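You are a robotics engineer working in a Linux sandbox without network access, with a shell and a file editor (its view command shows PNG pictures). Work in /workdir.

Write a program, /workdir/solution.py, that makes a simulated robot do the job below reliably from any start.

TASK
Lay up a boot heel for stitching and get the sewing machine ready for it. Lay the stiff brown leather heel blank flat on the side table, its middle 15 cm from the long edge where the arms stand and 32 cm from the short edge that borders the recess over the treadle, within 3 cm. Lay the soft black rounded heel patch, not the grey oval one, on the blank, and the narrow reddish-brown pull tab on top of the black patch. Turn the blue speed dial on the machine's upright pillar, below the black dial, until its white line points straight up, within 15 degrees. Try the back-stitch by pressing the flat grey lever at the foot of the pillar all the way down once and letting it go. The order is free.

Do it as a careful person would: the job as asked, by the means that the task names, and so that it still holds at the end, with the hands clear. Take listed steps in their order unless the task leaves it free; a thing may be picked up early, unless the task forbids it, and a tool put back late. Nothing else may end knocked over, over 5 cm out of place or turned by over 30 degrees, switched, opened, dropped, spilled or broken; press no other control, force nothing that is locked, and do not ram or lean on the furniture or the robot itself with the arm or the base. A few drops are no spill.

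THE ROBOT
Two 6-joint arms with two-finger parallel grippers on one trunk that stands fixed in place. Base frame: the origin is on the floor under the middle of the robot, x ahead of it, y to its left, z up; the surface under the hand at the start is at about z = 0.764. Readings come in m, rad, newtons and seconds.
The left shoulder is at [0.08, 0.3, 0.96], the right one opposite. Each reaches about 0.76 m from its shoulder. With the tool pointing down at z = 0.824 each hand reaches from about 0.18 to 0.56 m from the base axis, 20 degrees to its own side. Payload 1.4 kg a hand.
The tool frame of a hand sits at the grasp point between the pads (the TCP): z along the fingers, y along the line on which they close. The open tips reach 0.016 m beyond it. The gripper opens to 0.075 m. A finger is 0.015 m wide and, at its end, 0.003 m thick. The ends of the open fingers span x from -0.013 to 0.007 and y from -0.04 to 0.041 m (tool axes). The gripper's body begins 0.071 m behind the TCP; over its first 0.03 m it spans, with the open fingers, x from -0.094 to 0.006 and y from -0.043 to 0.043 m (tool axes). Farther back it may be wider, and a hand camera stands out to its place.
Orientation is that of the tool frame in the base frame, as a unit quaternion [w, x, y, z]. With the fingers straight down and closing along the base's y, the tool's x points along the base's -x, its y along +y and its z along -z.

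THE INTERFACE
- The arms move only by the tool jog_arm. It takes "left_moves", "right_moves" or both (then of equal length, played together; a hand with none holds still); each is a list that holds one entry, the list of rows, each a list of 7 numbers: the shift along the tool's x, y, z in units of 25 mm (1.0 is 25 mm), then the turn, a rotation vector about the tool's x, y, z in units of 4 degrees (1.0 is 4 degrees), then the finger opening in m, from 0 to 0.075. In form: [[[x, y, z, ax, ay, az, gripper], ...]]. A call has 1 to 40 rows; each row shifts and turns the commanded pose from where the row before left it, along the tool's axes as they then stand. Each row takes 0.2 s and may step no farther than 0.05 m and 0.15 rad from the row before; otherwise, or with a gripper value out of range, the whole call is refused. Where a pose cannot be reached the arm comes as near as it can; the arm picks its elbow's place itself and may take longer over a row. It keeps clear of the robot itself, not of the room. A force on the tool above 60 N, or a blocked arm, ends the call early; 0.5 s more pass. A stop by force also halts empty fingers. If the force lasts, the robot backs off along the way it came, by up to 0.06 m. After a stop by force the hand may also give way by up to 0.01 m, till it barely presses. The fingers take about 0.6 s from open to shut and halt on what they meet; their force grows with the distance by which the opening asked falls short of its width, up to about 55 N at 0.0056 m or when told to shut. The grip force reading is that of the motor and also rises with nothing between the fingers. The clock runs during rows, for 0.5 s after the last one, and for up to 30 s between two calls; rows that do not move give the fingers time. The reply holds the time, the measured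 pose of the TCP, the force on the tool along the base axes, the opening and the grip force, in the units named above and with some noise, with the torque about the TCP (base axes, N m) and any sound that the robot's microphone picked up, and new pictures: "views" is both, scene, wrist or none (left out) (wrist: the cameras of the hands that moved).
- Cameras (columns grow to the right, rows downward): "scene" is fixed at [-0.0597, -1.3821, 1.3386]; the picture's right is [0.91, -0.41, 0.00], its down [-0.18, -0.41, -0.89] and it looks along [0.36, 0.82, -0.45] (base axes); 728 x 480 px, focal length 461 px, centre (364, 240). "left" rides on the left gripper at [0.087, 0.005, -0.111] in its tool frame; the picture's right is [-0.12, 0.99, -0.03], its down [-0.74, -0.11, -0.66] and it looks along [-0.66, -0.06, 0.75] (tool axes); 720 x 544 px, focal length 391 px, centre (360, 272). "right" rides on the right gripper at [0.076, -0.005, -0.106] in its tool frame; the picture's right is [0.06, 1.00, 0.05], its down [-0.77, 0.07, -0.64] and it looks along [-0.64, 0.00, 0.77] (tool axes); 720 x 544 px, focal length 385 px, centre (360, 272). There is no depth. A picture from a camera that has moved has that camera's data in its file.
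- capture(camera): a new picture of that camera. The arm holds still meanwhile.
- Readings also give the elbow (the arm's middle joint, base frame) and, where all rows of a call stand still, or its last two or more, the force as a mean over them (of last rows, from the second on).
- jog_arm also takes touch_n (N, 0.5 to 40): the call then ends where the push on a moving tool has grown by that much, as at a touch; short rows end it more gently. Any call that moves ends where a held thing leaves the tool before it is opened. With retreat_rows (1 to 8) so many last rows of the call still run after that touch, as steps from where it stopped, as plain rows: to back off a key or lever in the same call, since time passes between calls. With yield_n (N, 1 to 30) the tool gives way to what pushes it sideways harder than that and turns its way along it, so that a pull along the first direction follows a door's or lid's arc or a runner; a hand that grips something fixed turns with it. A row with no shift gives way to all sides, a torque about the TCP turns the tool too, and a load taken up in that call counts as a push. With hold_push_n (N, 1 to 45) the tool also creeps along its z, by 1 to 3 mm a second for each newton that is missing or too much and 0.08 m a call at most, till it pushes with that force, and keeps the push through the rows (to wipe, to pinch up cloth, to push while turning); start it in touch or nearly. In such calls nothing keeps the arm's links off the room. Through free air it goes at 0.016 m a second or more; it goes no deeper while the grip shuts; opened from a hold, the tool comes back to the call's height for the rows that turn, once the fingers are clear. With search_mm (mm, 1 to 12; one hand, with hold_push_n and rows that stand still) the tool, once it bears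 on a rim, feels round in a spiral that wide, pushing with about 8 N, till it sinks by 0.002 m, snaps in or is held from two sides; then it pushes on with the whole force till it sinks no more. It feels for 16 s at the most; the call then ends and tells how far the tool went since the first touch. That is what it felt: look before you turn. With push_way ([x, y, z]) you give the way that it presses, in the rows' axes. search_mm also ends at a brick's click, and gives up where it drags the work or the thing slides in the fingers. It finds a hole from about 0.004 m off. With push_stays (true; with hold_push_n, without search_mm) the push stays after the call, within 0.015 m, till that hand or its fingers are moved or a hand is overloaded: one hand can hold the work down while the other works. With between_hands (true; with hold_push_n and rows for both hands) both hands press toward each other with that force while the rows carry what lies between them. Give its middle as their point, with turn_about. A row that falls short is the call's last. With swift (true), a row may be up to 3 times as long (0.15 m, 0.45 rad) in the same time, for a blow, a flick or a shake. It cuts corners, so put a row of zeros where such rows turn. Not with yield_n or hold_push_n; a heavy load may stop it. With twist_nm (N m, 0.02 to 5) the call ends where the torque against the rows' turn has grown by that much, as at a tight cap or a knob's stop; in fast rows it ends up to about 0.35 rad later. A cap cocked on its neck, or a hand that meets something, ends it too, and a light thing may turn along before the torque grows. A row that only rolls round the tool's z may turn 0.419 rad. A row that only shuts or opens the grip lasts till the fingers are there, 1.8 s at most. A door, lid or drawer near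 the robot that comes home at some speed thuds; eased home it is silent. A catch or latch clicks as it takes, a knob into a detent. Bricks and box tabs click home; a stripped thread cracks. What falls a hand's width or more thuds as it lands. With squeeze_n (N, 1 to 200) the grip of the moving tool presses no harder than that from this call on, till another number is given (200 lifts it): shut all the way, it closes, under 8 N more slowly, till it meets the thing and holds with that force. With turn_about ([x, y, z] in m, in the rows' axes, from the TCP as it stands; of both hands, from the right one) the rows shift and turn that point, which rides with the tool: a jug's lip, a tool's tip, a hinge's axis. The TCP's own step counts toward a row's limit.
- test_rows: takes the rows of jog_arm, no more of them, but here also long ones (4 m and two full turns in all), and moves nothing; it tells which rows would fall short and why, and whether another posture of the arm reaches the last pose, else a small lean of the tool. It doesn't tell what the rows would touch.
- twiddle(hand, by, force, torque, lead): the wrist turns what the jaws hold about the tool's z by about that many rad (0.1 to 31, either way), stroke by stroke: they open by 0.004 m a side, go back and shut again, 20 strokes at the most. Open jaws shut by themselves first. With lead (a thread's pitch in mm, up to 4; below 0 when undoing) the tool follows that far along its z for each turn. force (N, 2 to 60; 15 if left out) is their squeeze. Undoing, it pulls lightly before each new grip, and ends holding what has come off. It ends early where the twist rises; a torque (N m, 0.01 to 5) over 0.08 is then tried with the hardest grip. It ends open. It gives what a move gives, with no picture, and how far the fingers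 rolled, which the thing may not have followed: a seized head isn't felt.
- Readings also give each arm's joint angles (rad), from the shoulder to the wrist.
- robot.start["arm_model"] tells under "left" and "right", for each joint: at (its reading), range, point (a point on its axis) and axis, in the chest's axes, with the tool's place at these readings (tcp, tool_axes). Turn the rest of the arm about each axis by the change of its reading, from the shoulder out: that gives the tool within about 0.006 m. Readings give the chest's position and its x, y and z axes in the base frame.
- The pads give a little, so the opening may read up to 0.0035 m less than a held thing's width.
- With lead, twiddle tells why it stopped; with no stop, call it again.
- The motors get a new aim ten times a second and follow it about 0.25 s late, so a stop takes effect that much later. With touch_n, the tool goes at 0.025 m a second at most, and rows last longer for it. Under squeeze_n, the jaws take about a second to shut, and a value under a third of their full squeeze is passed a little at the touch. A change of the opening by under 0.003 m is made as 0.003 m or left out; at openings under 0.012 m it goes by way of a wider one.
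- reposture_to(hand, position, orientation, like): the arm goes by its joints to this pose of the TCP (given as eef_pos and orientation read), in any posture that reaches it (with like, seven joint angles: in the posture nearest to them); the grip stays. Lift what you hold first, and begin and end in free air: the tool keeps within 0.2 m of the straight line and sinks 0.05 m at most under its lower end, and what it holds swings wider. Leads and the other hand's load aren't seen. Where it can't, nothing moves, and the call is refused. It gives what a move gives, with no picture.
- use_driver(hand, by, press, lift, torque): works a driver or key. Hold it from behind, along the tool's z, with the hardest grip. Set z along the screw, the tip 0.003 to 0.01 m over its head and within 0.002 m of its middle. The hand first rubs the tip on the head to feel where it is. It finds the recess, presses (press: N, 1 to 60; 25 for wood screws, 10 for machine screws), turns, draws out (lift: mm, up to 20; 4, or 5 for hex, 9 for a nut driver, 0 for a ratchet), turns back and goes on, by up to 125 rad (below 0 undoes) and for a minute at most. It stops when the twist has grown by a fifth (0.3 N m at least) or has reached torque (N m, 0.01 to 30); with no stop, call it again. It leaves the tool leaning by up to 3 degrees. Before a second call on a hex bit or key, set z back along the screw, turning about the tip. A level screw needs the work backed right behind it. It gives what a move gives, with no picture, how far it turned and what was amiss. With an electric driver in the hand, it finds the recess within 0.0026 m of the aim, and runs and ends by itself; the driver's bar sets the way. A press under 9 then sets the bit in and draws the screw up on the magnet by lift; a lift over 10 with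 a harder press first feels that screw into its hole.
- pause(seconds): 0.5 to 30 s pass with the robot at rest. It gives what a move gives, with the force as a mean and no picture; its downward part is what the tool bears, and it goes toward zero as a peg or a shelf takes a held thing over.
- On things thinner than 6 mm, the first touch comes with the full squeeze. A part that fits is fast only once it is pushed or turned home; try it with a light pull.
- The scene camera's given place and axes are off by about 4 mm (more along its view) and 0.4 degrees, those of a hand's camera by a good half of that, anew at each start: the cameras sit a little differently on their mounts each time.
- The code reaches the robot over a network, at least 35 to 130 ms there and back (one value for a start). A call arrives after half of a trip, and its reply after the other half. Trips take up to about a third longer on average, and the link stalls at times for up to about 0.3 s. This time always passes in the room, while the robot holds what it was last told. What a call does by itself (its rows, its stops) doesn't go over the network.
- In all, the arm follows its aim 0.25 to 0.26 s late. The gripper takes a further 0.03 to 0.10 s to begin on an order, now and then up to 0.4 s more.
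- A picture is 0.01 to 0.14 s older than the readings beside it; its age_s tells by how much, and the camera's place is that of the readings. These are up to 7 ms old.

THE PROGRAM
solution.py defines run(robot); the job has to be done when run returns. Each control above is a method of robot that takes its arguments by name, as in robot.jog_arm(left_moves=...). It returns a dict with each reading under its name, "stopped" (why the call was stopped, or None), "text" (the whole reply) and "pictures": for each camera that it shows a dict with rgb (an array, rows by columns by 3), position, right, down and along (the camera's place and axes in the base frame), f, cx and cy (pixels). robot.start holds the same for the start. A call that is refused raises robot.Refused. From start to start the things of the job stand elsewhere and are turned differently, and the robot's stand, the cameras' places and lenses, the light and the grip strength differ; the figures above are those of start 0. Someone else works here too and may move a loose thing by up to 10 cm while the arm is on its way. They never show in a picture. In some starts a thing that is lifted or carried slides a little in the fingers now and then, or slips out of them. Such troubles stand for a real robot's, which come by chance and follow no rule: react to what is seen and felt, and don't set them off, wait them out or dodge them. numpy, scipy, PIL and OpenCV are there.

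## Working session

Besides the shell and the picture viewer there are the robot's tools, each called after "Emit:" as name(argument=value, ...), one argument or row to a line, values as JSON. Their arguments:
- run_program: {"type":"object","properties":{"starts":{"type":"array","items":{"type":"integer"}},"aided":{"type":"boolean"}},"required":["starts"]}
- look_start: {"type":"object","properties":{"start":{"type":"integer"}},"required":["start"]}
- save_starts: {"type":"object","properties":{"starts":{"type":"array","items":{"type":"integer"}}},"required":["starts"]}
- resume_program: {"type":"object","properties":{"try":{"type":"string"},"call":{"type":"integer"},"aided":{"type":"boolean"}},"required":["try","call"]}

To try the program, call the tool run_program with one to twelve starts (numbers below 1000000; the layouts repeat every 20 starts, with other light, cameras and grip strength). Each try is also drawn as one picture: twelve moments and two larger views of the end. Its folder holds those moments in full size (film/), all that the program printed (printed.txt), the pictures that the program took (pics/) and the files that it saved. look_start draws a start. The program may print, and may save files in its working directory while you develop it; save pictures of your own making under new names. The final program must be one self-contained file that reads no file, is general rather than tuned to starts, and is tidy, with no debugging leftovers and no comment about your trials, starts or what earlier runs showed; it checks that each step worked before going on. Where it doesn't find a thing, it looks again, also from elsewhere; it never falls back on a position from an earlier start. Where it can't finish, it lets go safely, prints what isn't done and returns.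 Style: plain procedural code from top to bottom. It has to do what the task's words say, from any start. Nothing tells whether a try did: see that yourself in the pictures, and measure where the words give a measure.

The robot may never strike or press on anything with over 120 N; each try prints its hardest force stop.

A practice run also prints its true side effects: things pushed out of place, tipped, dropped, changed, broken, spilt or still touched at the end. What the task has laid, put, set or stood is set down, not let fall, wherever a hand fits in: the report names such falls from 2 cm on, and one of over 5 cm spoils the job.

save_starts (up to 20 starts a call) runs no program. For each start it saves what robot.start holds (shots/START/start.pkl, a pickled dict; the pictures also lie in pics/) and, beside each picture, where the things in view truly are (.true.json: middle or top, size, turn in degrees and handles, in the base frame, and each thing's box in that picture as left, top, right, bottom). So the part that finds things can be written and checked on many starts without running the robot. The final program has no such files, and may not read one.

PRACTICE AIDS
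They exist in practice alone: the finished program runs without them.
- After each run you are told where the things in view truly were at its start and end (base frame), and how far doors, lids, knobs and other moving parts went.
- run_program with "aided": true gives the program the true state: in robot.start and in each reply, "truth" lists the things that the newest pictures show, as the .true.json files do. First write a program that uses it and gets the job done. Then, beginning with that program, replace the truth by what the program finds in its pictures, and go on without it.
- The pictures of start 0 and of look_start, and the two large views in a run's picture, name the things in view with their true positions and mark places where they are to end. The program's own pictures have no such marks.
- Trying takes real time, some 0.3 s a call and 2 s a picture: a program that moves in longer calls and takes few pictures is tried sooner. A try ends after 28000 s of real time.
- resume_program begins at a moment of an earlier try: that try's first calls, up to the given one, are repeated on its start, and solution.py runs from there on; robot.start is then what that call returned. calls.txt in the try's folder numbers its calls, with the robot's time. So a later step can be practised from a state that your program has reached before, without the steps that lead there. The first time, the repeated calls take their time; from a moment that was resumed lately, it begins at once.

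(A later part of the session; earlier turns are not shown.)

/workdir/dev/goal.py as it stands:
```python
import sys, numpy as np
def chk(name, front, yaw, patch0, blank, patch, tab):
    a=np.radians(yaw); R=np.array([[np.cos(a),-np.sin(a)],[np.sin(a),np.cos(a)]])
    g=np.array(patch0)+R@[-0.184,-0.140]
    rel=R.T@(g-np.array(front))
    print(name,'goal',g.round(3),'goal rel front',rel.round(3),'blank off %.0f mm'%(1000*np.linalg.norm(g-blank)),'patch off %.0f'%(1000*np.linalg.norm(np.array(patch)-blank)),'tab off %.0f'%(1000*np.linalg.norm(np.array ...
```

Emit:
run_program(
  starts=[501,502,503,505,506],
)

```text
start 501: the program ran to its end; ended at 242 s after 127 calls; force stops 0; side effects: none; picture: runs/023_start501/film.png
truly, at the start (base frame, m): speed dial middle [0.624, 0.196, 0.942], turned to 55.0 degrees (shut -60.0, open 60.0); reverse lever middle [0.584, 0.248, 0.844], turned to -0.0 degrees (shut 0.0, open 14.0); flat heel counter blank middle [0.418, -0.077, 0.769], turned 6.0 degrees; black heel patch middle [0.541, 0.011, 0.768], its own corners [[0.494, 0.036, 0.768], [0.501, -0.023, 0.768], [0.586, -0.006, 0.768], [0.581, 0.037, 0.768]], 100% lying open; brown pull tab middle [0.572, -0.197, 0.768], its own corners [[0.508, -0.19, 0.768], [0.511, -0.217, 0.768], [0.635, -0.204, 0.768], [0.633, -0.177, 0.768]], 100% lying open; grey toe patch middle [0.355, -0.43, 0.768], its own corners [[0.306, -0.405, 0.768], [0.319, -0.471, 0.768], [0.401, -0.444, 0.768], [0.392, -0.4, 0.768]], 100% lying open; stitch length dial middle [0.62, 0.225, 1.027], turned to 0.0 degrees (shut -60.0, open 60.0); boot buckle middle [0.729, -0.363, 0.829], turned -48.0 degrees; power switch middle [0.609, 0.181, 1.13], turned to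 12.0 degrees (shut -12.0, open 12.0); knee lifter middle [0.562, 0.307, 0.567], turned to -0.0 degrees (shut 0.0, open 14.0); winder spindle middle [0.705, -0.118, 0.829], turned to 0.0 degrees (shut 0.0, open 360.0); green winder key middle [0.687, -0.059, 0.826], slid to -0.0 (shut 0.0, open 0.002); grey bobbin middle [0.686, 0.048, 0.776], turned -85.0 degrees; spare boot upper middle [0.795, -0.392, 0.795], its own corners [[0.537, -0.37, 0.772], [0.572, -0.616, 0.768], [1.053, -0.422, 0.768], [0.907, -0.233, 0.768]], 93% lying open; boot buckle middle [0.803, -0.306, 0.833], turned -64.0 degrees; red bobbin dish middle [0.707, 0.05, 0.774], turned -85.0 degrees
truly, at the end (base frame, m): speed dial middle [0.624, 0.196, 0.942], turned to 2.2 degrees (shut -60.0, open 60.0); reverse lever middle [0.584, 0.248, 0.844], turned to -0.0 degrees (shut 0.0, open 14.0); flat heel counter blank middle [0.376, -0.145, 0.769], turned 7.0 degrees; front of the side table top [0.392, -0.547, 0.767], turned -84.0 degrees; black heel patch middle [0.373, -0.146, 0.772], its own corners [[0.326, -0.123, 0.772], [0.334, -0.181, 0.772], [0.419, -0.162, 0.772], [0.413, -0.118, 0.772]], 100% lying open; brown pull tab middle [0.375, -0.147, 0.774], its own corners [[0.311, -0.141, 0.774], [0.314, -0.168, 0.774], [0.438, -0.152, 0.774], [0.435, -0.126, 0.774]], 100% lying open; grey toe patch middle [0.355, -0.43, 0.768], its own corners [[0.306, -0.405, 0.768], [0.319, -0.471, 0.768], [0.401, -0.444, 0.768], [0.392, -0.4, 0.768]], 100% lying open; hook cover middle [0.632, 0.55, 0.932], turned to -0.0 degrees (shut 0.0, open 120.0); stitch length dial middle [0.62, 0.225, 1.027], turned to 0.0 degrees (shut -60.0, open 60.0); boot upper at the machine middle [0.583, 0.69, 0.785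], its own corners [[0.347, 0.72, 0.713], [0.369, 0.47, 0.726], [0.84, 0.654, 0.772], [0.696, 0.847, 0.768]], 93% lying open; power switch middle [0.609, 0.181, 1.13], turned to 12.0 degrees (shut -12.0, open 12.0); boot buckle middle [0.729, -0.363, 0.829], turned -48.0 degrees; foot lifter lever middle [0.685, 0.646, 1.077], turned to 0.0 degrees (shut 0.0, open 60.0); black buckle strap middle [0.651, -0.671, 0.768], its own corners [[0.569, -0.665, 0.768], [0.572, -0.694, 0.768], [0.732, -0.676, 0.768], [0.729, -0.65, 0.768]], 100% lying open
truly, parts that move: speed dial turns from -60 (shut) to 60 (open) degrees: 55 at the start, 2.2 to 55 on the way, 2.2 at the end; reverse lever turns from 0 (shut) to 14 (open) degrees: -0 at the start, -0 to 14 on the way, -0 at the end; stitch length dial turns from -60 (shut) to 60 (open) degrees: 0 at the start, 0 to 0 on the way, 0 at the end; power switch turns from -12 (shut) to 12 (open) degrees: 12 at the start, 12 to 12 on the way, 12 at the end; knee lifter turns from 0 (shut) to 14 (open) degrees: -0 at the start, -0 to -0 on the way, -0 at the end; winder spindle turns from 0 (shut) to 360 (open) degrees: 0 at the start, 0 to 0 on the way, 0 at the end; green winder key slides from 0 (shut) to 2 (open) mm: -0 at the start, -0 to -0 on the way, -0 at the end; foot lifter lever turns from 0 (shut) to 60 (open) degrees: 0 at the start, 0 to 0 on the way, 0 at the end
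All done.

start 502: the program ran to its end; ended at 233 s after 124 calls; force stops 0; side effects: none; picture: runs/023_start502/film.png
truly, at the start (base frame, m): speed dial middle [0.609, 0.238, 0.944], turned to 55.0 degrees (shut -60.0, open 60.0); reverse lever middle [0.569, 0.291, 0.845], turned to -0.0 degrees (shut 0.0, open 14.0); flat heel counter blank middle [0.366, -0.071, 0.77], turned 6.0 degrees; front of the side table top [0.379, -0.505, 0.768], turned -84.0 degrees; black heel patch middle [0.526, 0.053, 0.769], its own corners [[0.48, 0.078, 0.769], [0.486, 0.019, 0.769], [0.571, 0.036, 0.769], [0.567, 0.079, 0.769]], 100% lying open; brown pull tab middle [0.558, -0.155, 0.769], its own corners [[0.494, -0.148, 0.769], [0.497, -0.175, 0.769], [0.622, -0.161, 0.769], [0.619, -0.135, 0.769]], 100% lying open; grey toe patch middle [0.342, -0.389, 0.769], its own corners [[0.293, -0.364, 0.769], [0.306, -0.43, 0.769], [0.388, -0.403, 0.769], [0.379, -0.359, 0.769]], 100% lying open; stitch length dial middle [0.605, 0.268, 1.028], turned to 0.0 degrees (shut -60.0, open 60.0); boot buckle middle [0.715, -0.32, 0.831], turned -48.0 degrees; red bobbin dish middle [0.65, 0.083, 0.775], turned -70.0 degrees; knee lifter middle [0.546, 0.35, 0.568], turned to -0.0 degrees (shut 0.0, open 14.0); hook cover middle [0.615, 0.593, 0.934], turned to -0.0 degrees (shut 0.0, open 120.0); red bobbin middle [0.643, 0.04, 0.777], turned -70.0 degrees; spare boot upper middle [0.782, -0.348, 0.796], its own corners [[0.524, -0.328, 0.774], [0.56, -0.574, 0.77], [1.04, -0.378, 0.77], [0.894, -0.189, 0.769]], 93% lying open; white bobbin middle [0.683, 0.055, 0.777], turned -70.0 degrees; boot buckle middle [0.789, -0.263, 0.834], turned -64.0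 degrees
truly, at the end (base frame, m): speed dial middle [0.609, 0.238, 0.944], turned to 1.3 degrees (shut -60.0, open 60.0); reverse lever middle [0.569, 0.291, 0.845], turned to -0.0 degrees (shut 0.0, open 14.0); flat heel counter blank middle [0.359, -0.103, 0.77], turned 6.0 degrees; front of the side table top [0.379, -0.505, 0.768], turned -84.0 degrees; black heel patch middle [0.358, -0.104, 0.773], its own corners [[0.311, -0.08, 0.773], [0.318, -0.139, 0.773], [0.403, -0.121, 0.773], [0.398, -0.077, 0.773]], 100% lying open; brown pull tab middle [0.359, -0.105, 0.775], its own corners [[0.295, -0.099, 0.775], [0.298, -0.126, 0.775], [0.422, -0.111, 0.775], [0.419, -0.085, 0.775]], 100% lying open; grey toe patch middle [0.342, -0.389, 0.769], its own corners [[0.293, -0.364, 0.769], [0.306, -0.43, 0.769], [0.388, -0.403, 0.769], [0.379, -0.359, 0.769]], 100% lying open; thread tension nut middle [0.555, 0.564, 1.065], turned to 0.0 degrees (shut -90.0, open 90.0); stitch length dial middle [0.605, 0.268, 1.028], turned to 0.0 degrees (shut -60.0, open 60.0); hook cover middle [0.615, 0.593, 0.934], turned to -0.0 degrees (shut 0.0, open 120.0); roller foot middle [0.599, 0.644, 0.965], turned to -0.0 degrees (shut 0.0, open 360.0); presser bar middle [0.604, 0.639, 0.995], slid to -0.0 (shut 0.0, open 0.012); boot buckle middle [0.496, 0.762, 0.82], turned -50.0 degrees; boot upper at the machine middle [0.566, 0.733, 0.786], its own corners [[0.33, 0.762, 0.714], [0.353, 0.512, 0.728], [0.822, 0.698, 0.773], [0.678, 0.89, 0.769]], 93% lying open; black buckle strap middle [0.639, -0.629, 0.769], its own corners [[0.557, -0.623, 0.769], [0.56, -0.651, 0.769], [0.72, -0.633, 0.769], [0.717, -0.607, 0.769]], 100% lying open; boot buckle middle [0.715, -0.32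, 0.831], turned -48.0 degrees
truly, parts that move: speed dial turns from -60 (shut) to 60 (open) degrees: 55 at the start, 1.3 to 55 on the way, 1.3 at the end; reverse lever turns from 0 (shut) to 14 (open) degrees: -0 at the start, -0 to 14 on the way, -0 at the end; stitch length dial turns from -60 (shut) to 60 (open) degrees: 0 at the start, 0 to 0 on the way, 0 at the end; knee lifter turns from 0 (shut) to 14 (open) degrees: -0 at the start, -0 to -0 on the way, -0 at the end; hook cover turns from 0 (shut) to 120 (open) degrees: -0 at the start, -0 to -0 on the way, -0 at the end; green winder key slides from 0 (shut) to 2 (open) mm: -0 at the start, -0 to -0 on the way, -0 at the end; winder spindle turns from 0 (shut) to 360 (open) degrees: 0 at the start, 0 to 0 on the way, 0 at the end; presser bar slides from 0 (shut) to 12 (open) mm: -0 at the start, -0 to -0 on the way, -0 at the end
All done.

start 503: the program ran to its end; ended at 221 s after 119 calls; force stops 0; side effects: none; picture: runs/023_start503/film.png
truly, at the start (base frame, m): speed dial middle [0.658, 0.115, 0.931], turned to 55.0 degrees (shut -60.0, open 60.0); reverse lever middle [0.628, 0.175, 0.832], turned to -0.0 degrees (shut 0.0, open 14.0); flat heel counter blank middle [0.251, -0.101, 0.757], turned -5.0 degrees; front of the side table top [0.295, -0.573, 0.756], turned -95.0 degrees; black heel patch middle [0.542, -0.051, 0.756], its own corners [[0.501, -0.018, 0.756], [0.497, -0.077, 0.756], [0.584, -0.076, 0.756], [0.587, -0.033, 0.756]], 100% lying open; brown pull tab middle [0.536, -0.261, 0.756], its own corners [[0.474, -0.243, 0.756], [0.472, -0.27, 0.756], [0.597, -0.28, 0.756], [0.599, -0.253, 0.756]], 100% lying open; grey toe patch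 middle [0.28, -0.452, 0.756], its own corners [[0.237, -0.419, 0.756], [0.237, -0.485, 0.756], [0.323, -0.474, 0.756], [0.322, -0.429, 0.756]], 100% lying open; winder spindle middle [0.68, -0.207, 0.817], turned to 0.0 degrees (shut 0.0, open 360.0); boot buckle middle [0.66, -0.453, 0.818], turned -58.0 degrees; stitch length dial middle [0.659, 0.145, 1.016], turned to 0.0 degrees (shut -60.0, open 60.0); boot buckle middle [0.743, -0.41, 0.821], turned -74.0 degrees; spare boot upper middle [0.72, -0.493, 0.783], its own corners [[0.471, -0.425, 0.761], [0.46, -0.673, 0.757], [0.969, -0.569, 0.757], [0.859, -0.357, 0.756]], 93% lying open; red bobbin middle [0.671, -0.076, 0.764], turned -92.0 degrees; power switch middle [0.64, 0.104, 1.118], turned to 12.0 degrees (shut -12.0, open 12.0); grey bobbin middle [0.673, -0.038, 0.764], turned -92.0 degrees; knee lifter middle [0.617, 0.237, 0.555], turned to -0.0 degrees (shut 0.0, open 14.0)
truly, at the end (base frame, m): speed dial middle [0.658, 0.115, 0.931], turned to -1.5 degrees (shut -60.0, open 60.0); reverse lever middle [0.628, 0.175, 0.832], turned to -0.0 degrees (shut 0.0, open 14.0); flat heel counter blank middle [0.355, -0.175, 0.757], turned -4.0 degrees; front of the side table top [0.295, -0.573, 0.756], turned -95.0 degrees; black heel patch middle [0.354, -0.177, 0.761], its own corners [[0.311, -0.145, 0.76], [0.309, -0.205, 0.76], [0.396, -0.2, 0.762], [0.398, -0.156, 0.761]], 100% lying open; brown pull tab middle [0.354, -0.179, 0.764], its own corners [[0.292, -0.162, 0.762], [0.291, -0.189, 0.762], [0.416, -0.196, 0.765], [0.417, -0.169, 0.764]], 100% lying open; grey toe patch middle [0.28, -0.452, 0.756], its own corners [[0.237, -0.419, 0.756], [0.237, -0.485, 0.756], [0.323, -0.474,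 0.756], [0.322, -0.429, 0.756]], 100% lying open; boot buckle middle [0.66, -0.453, 0.818], turned -58.0 degrees; spare boot upper middle [0.72, -0.493, 0.783], its own corners [[0.471, -0.425, 0.761], [0.46, -0.673, 0.757], [0.969, -0.569, 0.757], [0.859, -0.357, 0.756]], 93% lying open; boot buckle middle [0.643, 0.651, 0.807], turned -60.0 degrees; black buckle strap middle [0.528, -0.742, 0.756], its own corners [[0.448, -0.722, 0.756], [0.446, -0.75, 0.756], [0.607, -0.761, 0.756], [0.609, -0.736, 0.756]], 100% lying open; boot buckle middle [0.743, -0.41, 0.821], turned -74.0 degrees; stitch length dial middle [0.659, 0.145, 1.016], turned to 0.0 degrees (shut -60.0, open 60.0); boot upper at the machine middle [0.706, 0.609, 0.773], its own corners [[0.48, 0.682, 0.701], [0.457, 0.431, 0.715], [0.952, 0.528, 0.76], [0.846, 0.743, 0.756]], 93% lying open
truly, parts that move: speed dial turns from -60 (shut) to 60 (open) degrees: 55 at the start, -1.5 to 55 on the way, -1.5 at the end; reverse lever turns from 0 (shut) to 14 (open) degrees: -0 at the start, -0 to 14 on the way, -0 at the end; winder spindle turns from 0 (shut) to 360 (open) degrees: 0 at the start, 0 to 0 on the way, 0 at the end; stitch length dial turns from -60 (shut) to 60 (open) degrees: 0 at the start, 0 to 0 on the way, 0 at the end; power switch turns from -12 (shut) to 12 (open) degrees: 12 at the start, 12 to 12 on the way, 12 at the end; knee lifter turns from 0 (shut) to 14 (open) degrees: -0 at the start, -0 to -0 on the way, -0 at the end; green winder key slides from 0 (shut) to 2 (open) mm: -0 at the start, -0 to -0 on the way, -0 at the end; handwheel turns from 0 (shut) to 360 (open) degrees: 0 at the start, 0 to 0 on the way, 0 at the end
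All done.

start 505: the program ran to its end; ended at 238 s after 121 calls; force stops 0; side effects: none; picture: runs/023_start505/film.png
truly, at the start (base frame, m): speed dial middle [0.641, 0.188, 0.938], turned to 55.0 degrees (shut -60.0, open 60.0); reverse lever middle [0.603, 0.242, 0.84], turned to -0.0 degrees (shut 0.0, open 14.0); flat heel counter blank middle [0.419, 0.01, 0.765], turned 3.0 degrees; front of the side table top [0.378, -0.545, 0.763], turned -87.0 degrees; black heel patch middle [0.55, 0.007, 0.764], its own corners [[0.505, 0.034, 0.764], [0.508, -0.025, 0.764], [0.594, -0.012, 0.764], [0.592, 0.031, 0.764]], 100% lying open; brown pull tab middle [0.572, -0.202, 0.764], its own corners [[0.509, -0.193, 0.764], [0.511, -0.219, 0.764], [0.636, -0.212, 0.764], [0.634, -0.185, 0.764]], 100% lying open; grey toe patch middle [0.345, -0.426, 0.764], its own corners [[0.298, -0.4, 0.764], [0.308, -0.465, 0.764], [0.391, -0.442, 0.764], [0.384, -0.398, 0.764]], 100% lying open; stitch length dial middle [0.639, 0.217, 1.023], turned to 0.0 degrees (shut -60.0, open 60.0); boot buckle middle [0.722, -0.375, 0.825], turned -50.0 degrees; thread tension nut middle [0.603, 0.515, 1.06], turned to 0.0 degrees (shut -90.0, open 90.0); power switch middle [0.625, 0.174, 1.126], turned to 12.0 degrees (shut -12.0, open 12.0); blue pre-tension knob middle [0.604, 0.469, 1.131], turned to 0.0 degrees (shut -90.0, open 90.0); knee lifter middle [0.584, 0.302, 0.563], turned to -0.0 degrees (shut 0.0, open 14.0); green winder key middle [0.693, -0.07, 0.822], slid to -0.0 (shut 0.0, open 0.002); spare boot upper middle [0.787, -0.406, 0.791], its own corners [[0.531, -0.374, 0.768], [0.555, -0.621, 0.764], [1.044, -0.447, 0.764], [0.906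, -0.252, 0.764]], 93% lying open; boot buckle middle [0.799, -0.321, 0.829], turned -66.0 degrees
truly, at the end (base frame, m): speed dial middle [0.641, 0.188, 0.938], turned to -0.8 degrees (shut -60.0, open 60.0); reverse lever middle [0.603, 0.242, 0.84], turned to -0.0 degrees (shut 0.0, open 14.0); flat heel counter blank middle [0.374, -0.144, 0.765], turned 4.0 degrees; front of the side table top [0.378, -0.545, 0.763], turned -87.0 degrees; black heel patch middle [0.373, -0.143, 0.768], its own corners [[0.328, -0.116, 0.768], [0.332, -0.176, 0.768], [0.418, -0.162, 0.768], [0.415, -0.119, 0.768]], 100% lying open; brown pull tab middle [0.375, -0.145, 0.77], its own corners [[0.312, -0.135, 0.77], [0.314, -0.162, 0.77], [0.438, -0.155, 0.769], [0.437, -0.128, 0.77]], 100% lying open; grey toe patch middle [0.345, -0.426, 0.764], its own corners [[0.298, -0.4, 0.764], [0.308, -0.465, 0.764], [0.391, -0.442, 0.764], [0.384, -0.398, 0.764]], 100% lying open; thread tension nut middle [0.603, 0.515, 1.06], turned to 0.0 degrees (shut -90.0, open 90.0); blue pre-tension knob middle [0.604, 0.469, 1.131], turned to 0.0 degrees (shut -90.0, open 90.0); hook cover middle [0.664, 0.542, 0.928], turned to -0.0 degrees (shut 0.0, open 120.0); stitch length dial middle [0.639, 0.217, 1.023], turned to 0.0 degrees (shut -60.0, open 60.0); boot buckle middle [0.553, 0.716, 0.814], turned -52.0 degrees; boot upper at the machine middle [0.621, 0.684, 0.781], its own corners [[0.386, 0.724, 0.709], [0.398, 0.473, 0.722], [0.876, 0.637, 0.768], [0.74, 0.836, 0.764]], 93% lying open; boot buckle middle [0.722, -0.375, 0.825], turned -50.0 degrees; power switch middle [0.625, 0.174, 1.126], turned to 12.0 degrees (shut -12.0, open 12.0); black buckle strap middle [0.631,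 -0.68, 0.764], its own corners [[0.55, -0.67, 0.764], [0.552, -0.699, 0.764], [0.712, -0.688, 0.764], [0.711, -0.662, 0.764]], 100% lying open
truly, parts that move: speed dial turns from -60 (shut) to 60 (open) degrees: 55 at the start, -0.8 to 55 on the way, -0.8 at the end; reverse lever turns from 0 (shut) to 14 (open) degrees: -0 at the start, -0 to 14 on the way, -0 at the end; stitch length dial turns from -60 (shut) to 60 (open) degrees: 0 at the start, 0 to 0 on the way, 0 at the end; thread tension nut turns from -90 (shut) to 90 (open) degrees: 0 at the start, 0 to 0 on the way, 0 at the end; power switch turns from -12 (shut) to 12 (open) degrees: 12 at the start, 12 to 12 on the way, 12 at the end; blue pre-tension knob turns from -90 (shut) to 90 (open) degrees: 0 at the start, 0 to 0 on the way, 0 at the end; knee lifter turns from 0 (shut) to 14 (open) degrees: -0 at the start, -0 to -0 on the way, -0 at the end; green winder key slides from 0 (shut) to 2 (open) mm: -0 at the start, -0 to -0 on the way, -0 at the end
All done.

start 506: the program ran to its end; ended at 238 s after 124 calls; force stops 0; side effects: none; picture: runs/023_start506/film.png
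truly, at the start (base frame, m): speed dial middle [0.582, 0.164, 0.943], turned to 55.0 degrees (shut -60.0, open 60.0); reverse lever middle [0.549, 0.222, 0.845], turned to -0.0 degrees (shut 0.0, open 14.0); flat heel counter blank middle [0.251, 0.089, 0.77], turned -1.0 degrees; front of the side table top [0.258, -0.543, 0.768], turned -91.0 degrees; black heel patch middle [0.476, -0.008, 0.769], its own corners [[0.433, 0.023, 0.769], [0.432, -0.037, 0.769], [0.519, -0.031, 0.769], [0.52, 0.013, 0.769]], 100% lying open; brown pull tab middle [0.481, -0.218, 0.769], its own corners [[0.419, -0.203, 0.769], [0.418, -0.23, 0.769], [0.543, -0.233, 0.769], [0.544, -0.206, 0.769]], 100% lying open; grey toe patch middle [0.236, -0.422, 0.769], its own corners [[0.191, -0.392, 0.769], [0.195, -0.458, 0.769], [0.28, -0.442, 0.769], [0.277, -0.397, 0.769]], 100% lying open; boot buckle middle [0.615, -0.403, 0.83], turned -55.0 degrees; green winder key middle [0.612, -0.096, 0.827], slid to -0.0 (shut 0.0, open 0.002); spare boot upper middle [0.678, -0.44, 0.796], its own corners [[0.425, -0.385, 0.773], [0.428, -0.634, 0.769], [0.93, -0.502, 0.769], [0.809, -0.296, 0.769]], 93% lying open; counter reset key middle [0.569, 0.227, 1.128], slid to -0.0 (shut 0.0, open 0.002); needle lamp key middle [0.596, 0.49, 1.038], slid to -0.0 (shut 0.0, open 0.002); back-tack key middle [0.568, 0.191, 1.128], slid to -0.0 (shut 0.0, open 0.002); thread tension nut middle [0.572, 0.494, 1.064], turned to 0.0 degrees (shut -90.0, open 90.0); large stitch key middle [0.597, 0.509, 1.021], slid to -0.0 (shut 0.0, open 0.002); hook cover middle [0.635, 0.515, 0.933], turned to -0.0 degrees (shut 0.0, open 120.0)
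truly, at the end (base frame, m): speed dial middle [0.582, 0.164, 0.943], turned to -1.6 degrees (shut -60.0, open 60.0); reverse lever middle [0.549, 0.222, 0.845], turned to -0.0 degrees (shut 0.0, open 14.0); flat heel counter blank middle [0.291, -0.146, 0.77], turned -2.0 degrees; front of the side table top [0.258, -0.543, 0.768], turned -91.0 degrees; black heel patch middle [0.289, -0.147, 0.773], its own corners [[0.247, -0.116, 0.773], [0.245, -0.176, 0.773], [0.332, -0.17, 0.773], [0.333, -0.126, 0.773]], 100% lying open; brown pull tab middle [0.288, -0.149, 0.775], its own corners [[0.226, -0.134, 0.775], [0.226, -0.161, 0.775], [0.351, -0.163, 0.774], [0.351, -0.136, 0.774]], 100% lying open; grey toe patch middle [0.236, -0.422, 0.769], its own corners [[0.191, -0.392, 0.769], [0.195, -0.458, 0.769], [0.28, -0.442, 0.769], [0.277, -0.397, 0.769]], 100% lying open; thread tension nut middle [0.572, 0.494, 1.064], turned to 0.0 degrees (shut -90.0, open 90.0); needle lamp key middle [0.596, 0.49, 1.038], slid to -0.0 (shut 0.0, open 0.002); large stitch key middle [0.597, 0.509, 1.021], slid to -0.0 (shut 0.0, open 0.002); half-stitch key middle [0.597, 0.51, 1.04], slid to -0.0 (shut 0.0, open 0.002); blue pre-tension knob middle [0.569, 0.448, 1.136], turned to 0.0 degrees (shut -90.0, open 90.0); boot buckle middle [0.615, -0.403, 0.83], turned -55.0 degrees; hook cover middle [0.635, 0.515, 0.933], turned to -0.0 degrees (shut 0.0, open 120.0); needle bar middle [0.625, 0.546, 1.015], slid to -0.0 (shut 0.0, open 0.028); roller foot middle [0.625, 0.568, 0.964], turned to -0.0 degrees (shut 0.0, open 360.0)
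truly, parts that move: speed dial turns from -60 (shut) to 60 (open) degrees: 55 at the start, -1.6 to 55 on the way, -1.6 at the end; reverse lever turns from 0 (shut) to 14 (open) degrees: -0 at the start, -0 to 14 on the way, -0 at the end; green winder key slides from 0 (shut) to 2 (open) mm: -0 at the start, -0 to -0 on the way, -0 at the end; counter reset key slides from 0 (shut) to 2 (open) mm: -0 at the start, -0 to -0 on the way, -0 at the end; needle lamp key slides from 0 (shut) to 2 (open) mm: -0 at the start, -0 to -0 on the way, -0 at the end; back-tack key slides from 0 (shut) to 2 (open) mm: -0 at the start, -0 to -0 on the way, -0 at the end; thread tension nut turns from -90 (shut) to 90 (open) degrees: 0 at the start, 0 to 0 on the way, 0 at the end; large stitch key slides from 0 (shut) to 2 (open) mm: -0 at the start, -0 to -0 on the way, -0 at the end
All done.
```

```bash
cd /workdir && python3 - <<'EOF' | tee -a dev/final_results.txt
exec(open('/workdir/dev/goal.py').read())
chk(501,(.392,-.547),6,(.541,.011),(.376,-.145),(.373,-.146),(.375,-.147))
chk(502,(.379,-.505),6,(.526,.053),(.359,-.103),(.358,-.104),(.359,-.105))
chk(503,(.295,-.573),-5,(.542,-.051),(.355,-.175),(.354,-.177),(.354,-.179))
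chk(505,(.378,-.545),3,(.55,.007),(.374,-.144),(.373,-.143),(.375,-.145))
chk(506,(.258,-.543),-1,(.476,-.008),(.291,-.146),(.289,-.147),(.288,-.149))
EOF
for r in runs/023*; do awk '{printf "%s", ($4=="capture"?"C":($4=="jog_arm"?".":"R"))} END{print ""}' $r/calls.txt; done
```

```text
501 goal [ 0.373 -0.147] goal rel front [0.023 0.399] blank off 4 mm patch off 3 tab off 2
502 goal [ 0.358 -0.105] goal rel front [0.021 0.4  ] blank off 3 mm patch off 1 tab off 1
503 goal [ 0.346 -0.174] goal rel front [0.017 0.402] blank off 9 mm patch off 2 tab off 2
505 goal [ 0.374 -0.142] goal rel front [0.017 0.402] blank off 2 mm patch off 1 tab off 3
506 goal [ 0.29  -0.145] goal rel front [0.025 0.399] blank off 2 mm patch off 2 tab off 2
..C.C.C.C.C.C.C.C.C..C.C.C.C.C.C.C.......C.C.............................C.C.C...........C.C......C.........C.C......C.......C.
..C.C.C.C.C.C.C.C.C..C.C.C.C.C.C.C.......C.C.............................C............C.C......C.........C.C......C.......C.
..C.C.C.C.C.C.C.C.C..C.C.C.C.C.C.C.......C.C........................C............C.C......C.........C.C......C.......C.
..C.C.C.C.C.C.C.C.C..C.C.C.C.C.C.C.......C.C...........................C...........C.C......C.........C.C......C.......C.
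..C.C.C.C.C.C.C.C.C..C.C.C.C.C.C.C.......C.C...........................C............C.C.......C.........C.C.......C.......C.
```

Emit:
run_program(
  starts=[508,513,514,516,517],
)

```text
start 508: the program ran to its end; ended at 247 s after 127 calls; force stops 0; side effects: none; picture: runs/024_start508/film.png
truly, at the start (base frame, m): speed dial middle [0.628, 0.073, 0.929], turned to 55.0 degrees (shut -60.0, open 60.0); reverse lever middle [0.599, 0.132, 0.831], turned to -0.0 degrees (shut 0.0, open 14.0); flat heel counter blank middle [0.309, 0.034, 0.756], turned -5.0 degrees; front of the side table top [0.261, -0.613, 0.754], turned -95.0 degrees; black heel patch middle [0.512, -0.093, 0.755], its own corners [[0.471, -0.059, 0.755], [0.466, -0.119, 0.755], [0.553, -0.118, 0.755], [0.557, -0.075, 0.755]], 100% lying open; brown pull tab middle [0.504, -0.303, 0.755], its own corners [[0.443, -0.284, 0.755], [0.44, -0.311, 0.755], [0.565, -0.322, 0.755], [0.567, -0.295, 0.755]], 100% lying open; winder spindle middle [0.649, -0.25, 0.816], turned to 0.0 degrees (shut 0.0, open 360.0); grey toe patch middle [0.247, -0.492, 0.755], its own corners [[0.204, -0.458, 0.755], [0.204, -0.525, 0.755], [0.289, -0.514, 0.755], [0.289, -0.469, 0.755]], 100% lying open; green winder key middle [0.642, -0.189, 0.813], slid to -0.0 (shut 0.0, open 0.002); boot buckle middle [0.627, -0.495, 0.816], turned -59.0 degrees; red bobbin middle [0.64, -0.127, 0.763], turned -76.0 degrees; hook cover middle [0.702, 0.42, 0.919], turned to -0.0 degrees (shut 0.0, open 120.0); stitch length dial middle [0.63, 0.103, 1.014], turned to 0.0 degrees (shut -60.0, open 60.0); grey bobbin middle [0.631, -0.09, 0.763], turned -76.0 degrees; roller foot middle [0.696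, 0.474, 0.95], turned to -0.0 degrees (shut 0.0, open 360.0); boot buckle middle [0.71, -0.453, 0.82], turned -75.0 degrees
truly, at the end (base frame, m): speed dial middle [0.628, 0.073, 0.929], turned to -0.9 degrees (shut -60.0, open 60.0); reverse lever middle [0.599, 0.132, 0.831], turned to -0.0 degrees (shut 0.0, open 14.0); flat heel counter blank middle [0.319, -0.214, 0.756], turned -4.0 degrees; front of the side table top [0.261, -0.613, 0.754], turned -95.0 degrees; black heel patch middle [0.319, -0.215, 0.759], its own corners [[0.278, -0.183, 0.759], [0.274, -0.242, 0.759], [0.361, -0.239, 0.759], [0.364, -0.195, 0.759]], 100% lying open; brown pull tab middle [0.317, -0.215, 0.761], its own corners [[0.255, -0.199, 0.761], [0.254, -0.226, 0.761], [0.379, -0.232, 0.761], [0.38, -0.205, 0.761]], 100% lying open; grey toe patch middle [0.247, -0.492, 0.755], its own corners [[0.204, -0.458, 0.755], [0.204, -0.525, 0.755], [0.289, -0.514, 0.755], [0.289, -0.469, 0.755]], 100% lying open; thread tension nut middle [0.638, 0.403, 1.051], turned to 0.0 degrees (shut -90.0, open 90.0); boot buckle middle [0.627, -0.495, 0.816], turned -59.0 degrees; blue pre-tension knob middle [0.632, 0.357, 1.122], turned to 0.0 degrees (shut -90.0, open 90.0); roller foot middle [0.696, 0.474, 0.95], turned to -0.0 degrees (shut 0.0, open 360.0); hook cover middle [0.702, 0.42, 0.919], turned to -0.0 degrees (shut 0.0, open 120.0); boot buckle middle [0.617, 0.609, 0.805], turned -61.0 degrees; presser bar middle [0.7, 0.468, 0.98], slid to -0.0 (shut 0.0, open 0.012); spare boot upper middle [0.687, -0.536, 0.782], its own corners [[0.438, -0.466, 0.759], [0.426, -0.715, 0.755], [0.935, -0.614, 0.755], [0.827, -0.401, 0.755]], 93% lying open; boot buckle middle [0.71, -0.453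, 0.82], turned -75.0 degrees
truly, parts that move: speed dial turns from -60 (shut) to 60 (open) degrees: 55 at the start, -0.9 to 55 on the way, -0.9 at the end; reverse lever turns from 0 (shut) to 14 (open) degrees: -0 at the start, -0 to 14 on the way, -0 at the end; winder spindle turns from 0 (shut) to 360 (open) degrees: 0 at the start, 0 to 0 on the way, 0 at the end; green winder key slides from 0 (shut) to 2 (open) mm: -0 at the start, -0 to -0 on the way, -0 at the end; hook cover turns from 0 (shut) to 120 (open) degrees: -0 at the start, -0 to -0 on the way, -0 at the end; stitch length dial turns from -60 (shut) to 60 (open) degrees: 0 at the start, 0 to 0 on the way, 0 at the end; roller foot turns from 0 (shut) to 360 (open) degrees: -0 at the start, -0 to -0 on the way, -0 at the end; handwheel turns from 0 (shut) to 360 (open) degrees: 0 at the start, 0 to 0 on the way, 0 at the end
All done.

start 513: the program ran to its end; ended at 255 s after 135 calls; force stops 0; side effects: none; picture: runs/024_start513/film.png
truly, at the start (base frame, m): speed dial middle [0.62, 0.045, 0.931], turned to 55.0 degrees (shut -60.0, open 60.0); reverse lever middle [0.591, 0.105, 0.833], turned to -0.0 degrees (shut 0.0, open 14.0); flat heel counter blank middle [0.225, -0.084, 0.758], turned -6.0 degrees; front of the side table top [0.243, -0.636, 0.756], turned -96.0 degrees; black heel patch middle [0.501, -0.119, 0.757], its own corners [[0.46, -0.085, 0.757], [0.455, -0.144, 0.757], [0.541, -0.145, 0.757], [0.546, -0.102, 0.757]], 100% lying open; brown pull tab middle [0.49, -0.329, 0.757], its own corners [[0.429, -0.309, 0.757], [0.426, -0.336, 0.757], [0.55, -0.349, 0.757], [0.553, -0.322, 0.757]], 100% lying open; winder spindle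 middle [0.635, -0.278, 0.817], turned to 0.0 degrees (shut 0.0, open 360.0); green winder key middle [0.629, -0.217, 0.815], slid to -0.0 (shut 0.0, open 0.002); grey toe patch middle [0.23, -0.514, 0.757], its own corners [[0.188, -0.48, 0.757], [0.187, -0.547, 0.757], [0.272, -0.537, 0.757], [0.273, -0.492, 0.757]], 100% lying open; boot buckle middle [0.61, -0.523, 0.818], turned -60.0 degrees; stitch length dial middle [0.622, 0.075, 1.016], turned to 0.0 degrees (shut -60.0, open 60.0); red bobbin dish middle [0.676, -0.126, 0.763], turned -95.0 degrees; boot buckle middle [0.694, -0.482, 0.821], turned -75.0 degrees; black bobbin middle [0.658, -0.087, 0.765], turned -95.0 degrees; empty bobbin middle [0.697, -0.128, 0.765], turned -95.0 degrees; boot buckle middle [0.616, 0.581, 0.807], turned -61.0 degrees
truly, at the end (base frame, m): speed dial middle [0.62, 0.045, 0.931], turned to -1.4 degrees (shut -60.0, open 60.0); reverse lever middle [0.591, 0.105, 0.833], turned to -0.0 degrees (shut 0.0, open 14.0); flat heel counter blank middle [0.316, -0.243, 0.758], turned -5.0 degrees; front of the side table top [0.243, -0.636, 0.756], turned -96.0 degrees; black heel patch middle [0.315, -0.243, 0.761], its own corners [[0.275, -0.21, 0.761], [0.27, -0.269, 0.761], [0.357, -0.269, 0.761], [0.36, -0.225, 0.761]], 100% lying open; brown pull tab middle [0.311, -0.244, 0.763], its own corners [[0.25, -0.226, 0.762], [0.248, -0.253, 0.762], [0.372, -0.262, 0.762], [0.374, -0.235, 0.762]], 100% lying open; grey toe patch middle [0.23, -0.514, 0.757], its own corners [[0.188, -0.48, 0.757], [0.187, -0.547, 0.757], [0.272, -0.537, 0.757], [0.273, -0.492, 0.757]], 100% lying open; boot buckle middle [0.61, -0.523, 0.818], turned -60.0 degrees; winder spindle middle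 [0.635, -0.278, 0.817], turned to 0.0 degrees (shut 0.0, open 360.0); hook cover middle [0.698, 0.391, 0.921], turned to -0.0 degrees (shut 0.0, open 120.0); spare boot upper middle [0.669, -0.565, 0.783], its own corners [[0.421, -0.492, 0.761], [0.405, -0.74, 0.757], [0.916, -0.646, 0.757], [0.811, -0.431, 0.756]], 93% lying open; green winder key middle [0.629, -0.217, 0.815], slid to -0.0 (shut 0.0, open 0.002); boot buckle middle [0.694, -0.482, 0.821], turned -75.0 degrees; boot upper at the machine middle [0.678, 0.538, 0.774], its own corners [[0.454, 0.615, 0.701], [0.425, 0.365, 0.715], [0.923, 0.451, 0.76], [0.821, 0.669, 0.756]], 93% lying open
truly, parts that move: speed dial turns from -60 (shut) to 60 (open) degrees: 55 at the start, -1.4 to 55 on the way, -1.4 at the end; reverse lever turns from 0 (shut) to 14 (open) degrees: -0 at the start, -0 to 14 on the way, -0 at the end; winder spindle turns from 0 (shut) to 360 (open) degrees: 0 at the start, 0 to 0 on the way, 0 at the end; green winder key slides from 0 (shut) to 2 (open) mm: -0 at the start, -0 to -0 on the way, -0 at the end; stitch length dial turns from -60 (shut) to 60 (open) degrees: 0 at the start, 0 to 0 on the way, 0 at the end; power switch turns from -12 (shut) to 12 (open) degrees: 12 at the start, 12 to 12 on the way, 12 at the end; handwheel turns from 0 (shut) to 360 (open) degrees: 0 at the start, 0 to 0 on the way, 0 at the end; hook cover turns from 0 (shut) to 120 (open) degrees: -0 at the start, -0 to -0 on the way, -0 at the end
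All done.

start 514: the program ran to its end; ended at 232 s after 123 calls; force stops 0; side effects: none; picture: runs/024_start514/film.png
truly, at the start (base frame, m): speed dial middle [0.648, 0.179, 0.93], turned to 55.0 degrees (shut -60.0, open 60.0); reverse lever middle [0.613, 0.235, 0.832], turned to -0.0 degrees (shut 0.0, open 14.0); flat heel counter blank middle [0.267, -0.047, 0.757], turned 1.0 degrees; front of the side table top [0.354, -0.542, 0.755], turned -89.0 degrees; black heel patch middle [0.549, 0.002, 0.756], its own corners [[0.505, 0.031, 0.756], [0.506, -0.029, 0.756], [0.593, -0.019, 0.756], [0.592, 0.025, 0.756]], 100% lying open; brown pull tab middle [0.563, -0.208, 0.756], its own corners [[0.5, -0.196, 0.756], [0.501, -0.222, 0.756], [0.626, -0.22, 0.756], [0.625, -0.193, 0.756]], 100% lying open; grey toe patch middle [0.327, -0.422, 0.756], its own corners [[0.281, -0.394, 0.756], [0.288, -0.46, 0.756], [0.371, -0.44, 0.756], [0.367, -0.395, 0.756]], 100% lying open; stitch length dial middle [0.647, 0.209, 1.015], turned to 0.0 degrees (shut -60.0, open 60.0); boot buckle middle [0.705, -0.387, 0.817], turned -53.0 degrees; winder spindle middle [0.702, -0.14, 0.816], turned to 0.0 degrees (shut 0.0, open 360.0); thread tension nut middle [0.623, 0.508, 1.051], turned to 0.0 degrees (shut -90.0, open 90.0); power switch middle [0.631, 0.165, 1.117], turned to 12.0 degrees (shut -12.0, open 12.0); green winder key middle [0.689, -0.081, 0.814], slid to -0.0 (shut 0.0, open 0.002); hook cover middle [0.686, 0.531, 0.92], turned to -0.0 degrees (shut 0.0, open 120.0); spare boot upper middle [0.769, -0.421, 0.783], its own corners [[0.514, -0.377, 0.76], [0.527, -0.626, 0.756], [1.024, -0.473, 0.756], [0.894, -0.272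, 0.756]], 93% lying open; knee lifter middle [0.595, 0.295, 0.555], turned to -0.0 degrees (shut 0.0, open 14.0)
truly, at the end (base frame, m): speed dial middle [0.648, 0.179, 0.93], turned to 0.1 degrees (shut -60.0, open 60.0); reverse lever middle [0.613, 0.235, 0.832], turned to -0.0 degrees (shut 0.0, open 14.0); flat heel counter blank middle [0.367, -0.135, 0.757], turned 0.0 degrees; front of the side table top [0.354, -0.542, 0.755], turned -89.0 degrees; black heel patch middle [0.366, -0.134, 0.76], its own corners [[0.322, -0.105, 0.76], [0.323, -0.165, 0.76], [0.409, -0.155, 0.76], [0.409, -0.112, 0.76]], 100% lying open; brown pull tab middle [0.368, -0.134, 0.762], its own corners [[0.306, -0.12, 0.762], [0.306, -0.147, 0.762], [0.431, -0.147, 0.761], [0.431, -0.12, 0.761]], 100% lying open; grey toe patch middle [0.327, -0.422, 0.756], its own corners [[0.281, -0.394, 0.756], [0.288, -0.46, 0.756], [0.371, -0.44, 0.756], [0.367, -0.395, 0.756]], 100% lying open; thread tension nut middle [0.623, 0.508, 1.051], turned to 0.0 degrees (shut -90.0, open 90.0); hook cover middle [0.686, 0.531, 0.92], turned to -0.0 degrees (shut 0.0, open 120.0); stitch length dial middle [0.647, 0.209, 1.015], turned to 0.0 degrees (shut -60.0, open 60.0); boot buckle middle [0.705, -0.387, 0.817], turned -53.0 degrees; boot buckle middle [0.582, 0.71, 0.806], turned -55.0 degrees; black buckle strap middle [0.601, -0.687, 0.756], its own corners [[0.52, -0.675, 0.756], [0.521, -0.703, 0.756], [0.682, -0.699, 0.756], [0.682, -0.673, 0.756]], 100% lying open; power switch middle [0.631, 0.165, 1.117], turned to 12.0 degrees (shut -12.0, open 12.0); boot upper at the machine middle [0.648, 0.675, 0.773], its own corners [[0.416, 0.725, 0.7], [0.417, 0.474, 0.714], [0.901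, 0.618, 0.759], [0.774, 0.822, 0.756]], 93% lying open
truly, parts that move: speed dial turns from -60 (shut) to 60 (open) degrees: 55 at the start, 0.1 to 55 on the way, 0.1 at the end; reverse lever turns from 0 (shut) to 14 (open) degrees: -0 at the start, -0 to 14 on the way, -0 at the end; stitch length dial turns from -60 (shut) to 60 (open) degrees: 0 at the start, 0 to 0 on the way, 0 at the end; winder spindle turns from 0 (shut) to 360 (open) degrees: 0 at the start, 0 to 0 on the way, 0 at the end; thread tension nut turns from -90 (shut) to 90 (open) degrees: 0 at the start, 0 to 0 on the way, 0 at the end; power switch turns from -12 (shut) to 12 (open) degrees: 12 at the start, 12 to 12 on the way, 12 at the end; green winder key slides from 0 (shut) to 2 (open) mm: -0 at the start, -0 to -0 on the way, -0 at the end; hook cover turns from 0 (shut) to 120 (open) degrees: -0 at the start, -0 to -0 on the way, -0 at the end
All done.

start 516: the program ran to its end; ended at 242 s after 125 calls; force stops 0; side effects: none; picture: runs/024_start516/film.png
truly, at the start (base frame, m): speed dial middle [0.596, 0.153, 0.932], turned to 55.0 degrees (shut -60.0, open 60.0); reverse lever middle [0.561, 0.209, 0.834], turned to -0.0 degrees (shut 0.0, open 14.0); flat heel counter blank middle [0.216, -0.018, 0.759], turned 1.0 degrees; front of the side table top [0.297, -0.565, 0.757], turned -89.0 degrees; black heel patch middle [0.496, -0.023, 0.758], its own corners [[0.452, 0.006, 0.758], [0.453, -0.053, 0.758], [0.54, -0.044, 0.758], [0.539, -0.001, 0.758]], 100% lying open; brown pull tab middle [0.508, -0.233, 0.758], its own corners [[0.446, -0.22, 0.758], [0.446, -0.247, 0.758], [0.571, -0.246, 0.758], [0.571, -0.219, 0.758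]], 100% lying open; grey toe patch middle [0.271, -0.446, 0.758], its own corners [[0.225, -0.417, 0.758], [0.232, -0.483, 0.758], [0.316, -0.464, 0.758], [0.311, -0.419, 0.758]], 100% lying open; stitch length dial middle [0.595, 0.183, 1.017], turned to 0.0 degrees (shut -60.0, open 60.0); boot buckle middle [0.649, -0.413, 0.819], turned -53.0 degrees; power switch middle [0.579, 0.14, 1.12], turned to 12.0 degrees (shut -12.0, open 12.0); spare boot upper middle [0.713, -0.447, 0.785], its own corners [[0.459, -0.402, 0.763], [0.471, -0.65, 0.759], [0.968, -0.501, 0.758], [0.839, -0.299, 0.758]], 93% lying open; boot buckle middle [0.729, -0.362, 0.823], turned -69.0 degrees; knee lifter middle [0.544, 0.27, 0.557], turned to -0.0 degrees (shut 0.0, open 14.0); red bobbin middle [0.649, -0.043, 0.766], turned -94.0 degrees; black bobbin middle [0.654, 0.033, 0.766], turned -94.0 degrees; white bobbin middle [0.69, -0.046, 0.766], turned -94.0 degrees
truly, at the end (base frame, m): speed dial middle [0.596, 0.153, 0.932], turned to 0.3 degrees (shut -60.0, open 60.0); reverse lever middle [0.561, 0.209, 0.834], turned to -0.0 degrees (shut 0.0, open 14.0); flat heel counter blank middle [0.318, -0.161, 0.759], turned 2.0 degrees; front of the side table top [0.297, -0.565, 0.757], turned -89.0 degrees; black heel patch middle [0.316, -0.163, 0.762], its own corners [[0.271, -0.135, 0.762], [0.274, -0.194, 0.762], [0.36, -0.183, 0.762], [0.358, -0.139, 0.762]], 100% lying open; brown pull tab middle [0.313, -0.164, 0.764], its own corners [[0.25, -0.152, 0.764], [0.251, -0.179, 0.764], [0.376, -0.176, 0.764], [0.375, -0.149, 0.764]], 100% lying open; grey toe patch middle [0.271, -0.446, 0.758], its own corners [[0.225, -0.417, 0.758], [0.232, -0.483, 0.758], [0.316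, -0.464, 0.758], [0.311, -0.419, 0.758]], 100% lying open; hook cover middle [0.636, 0.506, 0.922], turned to -0.0 degrees (shut 0.0, open 120.0); boot buckle middle [0.649, -0.413, 0.819], turned -53.0 degrees; boot buckle middle [0.533, 0.685, 0.809], turned -55.0 degrees; stitch length dial middle [0.595, 0.183, 1.017], turned to 0.0 degrees (shut -60.0, open 60.0); boot upper at the machine middle [0.6, 0.65, 0.775], its own corners [[0.368, 0.701, 0.703], [0.367, 0.45, 0.717], [0.852, 0.591, 0.762], [0.726, 0.796, 0.758]], 93% lying open; spare boot upper middle [0.713, -0.447, 0.785], its own corners [[0.459, -0.402, 0.763], [0.471, -0.65, 0.759], [0.968, -0.501, 0.758], [0.839, -0.299, 0.758]], 93% lying open; black buckle strap middle [0.544, -0.712, 0.758], its own corners [[0.463, -0.699, 0.758], [0.464, -0.728, 0.758], [0.625, -0.724, 0.758], [0.624, -0.699, 0.758]], 100% lying open; power switch middle [0.579, 0.14, 1.12], turned to 12.0 degrees (shut -12.0, open 12.0); boot buckle middle [0.729, -0.362, 0.823], turned -69.0 degrees
truly, parts that move: speed dial turns from -60 (shut) to 60 (open) degrees: 55 at the start, 0.3 to 55 on the way, 0.3 at the end; reverse lever turns from 0 (shut) to 14 (open) degrees: -0 at the start, -0 to 14 on the way, -0 at the end; stitch length dial turns from -60 (shut) to 60 (open) degrees: 0 at the start, 0 to 0 on the way, 0 at the end; power switch turns from -12 (shut) to 12 (open) degrees: 12 at the start, 12 to 12 on the way, 12 at the end; knee lifter turns from 0 (shut) to 14 (open) degrees: -0 at the start, -0 to -0 on the way, -0 at the end; winder spindle turns from 0 (shut) to 360 (open) degrees: 0 at the start, 0 to 0 on the way, 0 at the end; green winder key slides from 0 (shut) to 2 (open) mm: -0 at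 the start, -0 to -0 on the way, -0 at the end; handwheel turns from 0 (shut) to 360 (open) degrees: 0 at the start, 0 to 0 on the way, 0 at the end
All done.

start 517: the program ran to its end; ended at 281 s after 133 calls; force stops 0; side effects: none; picture: runs/024_start517/film.png
truly, at the start (base frame, m): speed dial middle [0.573, 0.231, 0.927], turned to 55.0 degrees (shut -60.0, open 60.0); reverse lever middle [0.535, 0.286, 0.829], turned to -0.0 degrees (shut 0.0, open 14.0); flat heel counter blank middle [0.365, 0.15, 0.754], turned 4.0 degrees; front of the side table top [0.314, -0.502, 0.752], turned -86.0 degrees; black heel patch middle [0.483, 0.05, 0.753], its own corners [[0.438, 0.077, 0.753], [0.442, 0.018, 0.753], [0.528, 0.031, 0.753], [0.525, 0.075, 0.753]], 100% lying open; brown pull tab middle [0.507, -0.159, 0.753], its own corners [[0.444, -0.15, 0.753], [0.445, -0.176, 0.753], [0.57, -0.168, 0.753], [0.568, -0.141, 0.753]], 100% lying open; grey toe patch middle [0.281, -0.384, 0.753], its own corners [[0.234, -0.358, 0.753], [0.244, -0.424, 0.753], [0.327, -0.4, 0.753], [0.32, -0.356, 0.753]], 100% lying open; stitch length dial middle [0.57, 0.261, 1.012], turned to 0.0 degrees (shut -60.0, open 60.0); boot buckle middle [0.658, -0.33, 0.814], turned -50.0 degrees; power switch middle [0.557, 0.217, 1.115], turned to 12.0 degrees (shut -12.0, open 12.0); spare boot upper middle [0.723, -0.361, 0.78], its own corners [[0.466, -0.33, 0.757], [0.492, -0.578, 0.753], [0.98, -0.401, 0.753], [0.841, -0.207, 0.753]], 93% lying open; black bobbin middle [0.643, 0.113, 0.761], turned -78.0 degrees; boot buckle middle [0.734, -0.276, 0.817], turned -66.0 degrees; empty bobbin middle [0.684, 0.122, 0.761], turned -78.0 degrees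; grey bobbin middle [0.651, 0.076, 0.761], turned -78.0 degrees; handwheel middle [0.636, 0.162, 1.127], turned to 0.0 degrees (shut 0.0, open 360.0)
truly, at the end (base frame, m): speed dial middle [0.573, 0.231, 0.927], turned to -1.4 degrees (shut -60.0, open 60.0); reverse lever middle [0.535, 0.286, 0.829], turned to -0.0 degrees (shut 0.0, open 14.0); flat heel counter blank middle [0.316, -0.098, 0.754], turned 4.0 degrees; front of the side table top [0.314, -0.502, 0.752], turned -86.0 degrees; black heel patch middle [0.319, -0.098, 0.757], its own corners [[0.274, -0.07, 0.757], [0.277, -0.13, 0.757], [0.363, -0.118, 0.757], [0.361, -0.074, 0.757]], 100% lying open; brown pull tab middle [0.314, -0.099, 0.759], its own corners [[0.251, -0.089, 0.758], [0.252, -0.116, 0.758], [0.377, -0.11, 0.759], [0.376, -0.083, 0.759]], 100% lying open; grey toe patch middle [0.281, -0.384, 0.753], its own corners [[0.234, -0.358, 0.753], [0.244, -0.424, 0.753], [0.327, -0.4, 0.753], [0.32, -0.356, 0.753]], 100% lying open; stitch length dial middle [0.57, 0.261, 1.012], turned to 0.0 degrees (shut -60.0, open 60.0); power switch middle [0.557, 0.217, 1.115], turned to 12.0 degrees (shut -12.0, open 12.0); boot buckle middle [0.658, -0.33, 0.814], turned -50.0 degrees; black buckle strap middle [0.569, -0.636, 0.753], its own corners [[0.487, -0.627, 0.753], [0.489, -0.655, 0.753], [0.65, -0.643, 0.753], [0.648, -0.618, 0.753]], 100% lying open; boot buckle middle [0.481, 0.759, 0.803], turned -52.0 degrees; boot upper at the machine middle [0.55, 0.727, 0.77], its own corners [[0.315, 0.766, 0.697], [0.328, 0.515, 0.711], [0.805, 0.682, 0.757], [0.668, 0.88, 0.753]], 93% lying open; spare boot upper middle [0.723, -0.361, 0.78], its own corners [[0.466, -0.33, 0.757],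 [0.492, -0.578, 0.753], [0.98, -0.401, 0.753], [0.841, -0.207, 0.753]], 93% lying open; tan test scrap middle [0.545, -0.728, 0.753], its own corners [[0.5, -0.689, 0.753], [0.497, -0.762, 0.753], [0.59, -0.761, 0.753], [0.592, -0.698, 0.753]], 100% lying open; handwheel middle [0.636, 0.162, 1.127], turned to 0.0 degrees (shut 0.0, open 360.0)
truly, parts that move: speed dial turns from -60 (shut) to 60 (open) degrees: 55 at the start, -1.4 to 55 on the way, -1.4 at the end; reverse lever turns from 0 (shut) to 14 (open) degrees: -0 at the start, -0 to 14 on the way, -0 at the end; stitch length dial turns from -60 (shut) to 60 (open) degrees: 0 at the start, 0 to 0 on the way, 0 at the end; power switch turns from -12 (shut) to 12 (open) degrees: 12 at the start, 12 to 12 on the way, 12 at the end; handwheel turns from 0 (shut) to 360 (open) degrees: 0 at the start, 0 to 0 on the way, 0 at the end; green winder key slides from 0 (shut) to 2 (open) mm: -0 at the start, -0 to -0 on the way, -0 at the end; winder spindle turns from 0 (shut) to 360 (open) degrees: 0 at the start, 0 to 0 on the way, 0 at the end; roller foot turns from 0 (shut) to 360 (open) degrees: -0 at the start, -0 to -0 on the way, -0 at the end
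All done.
```

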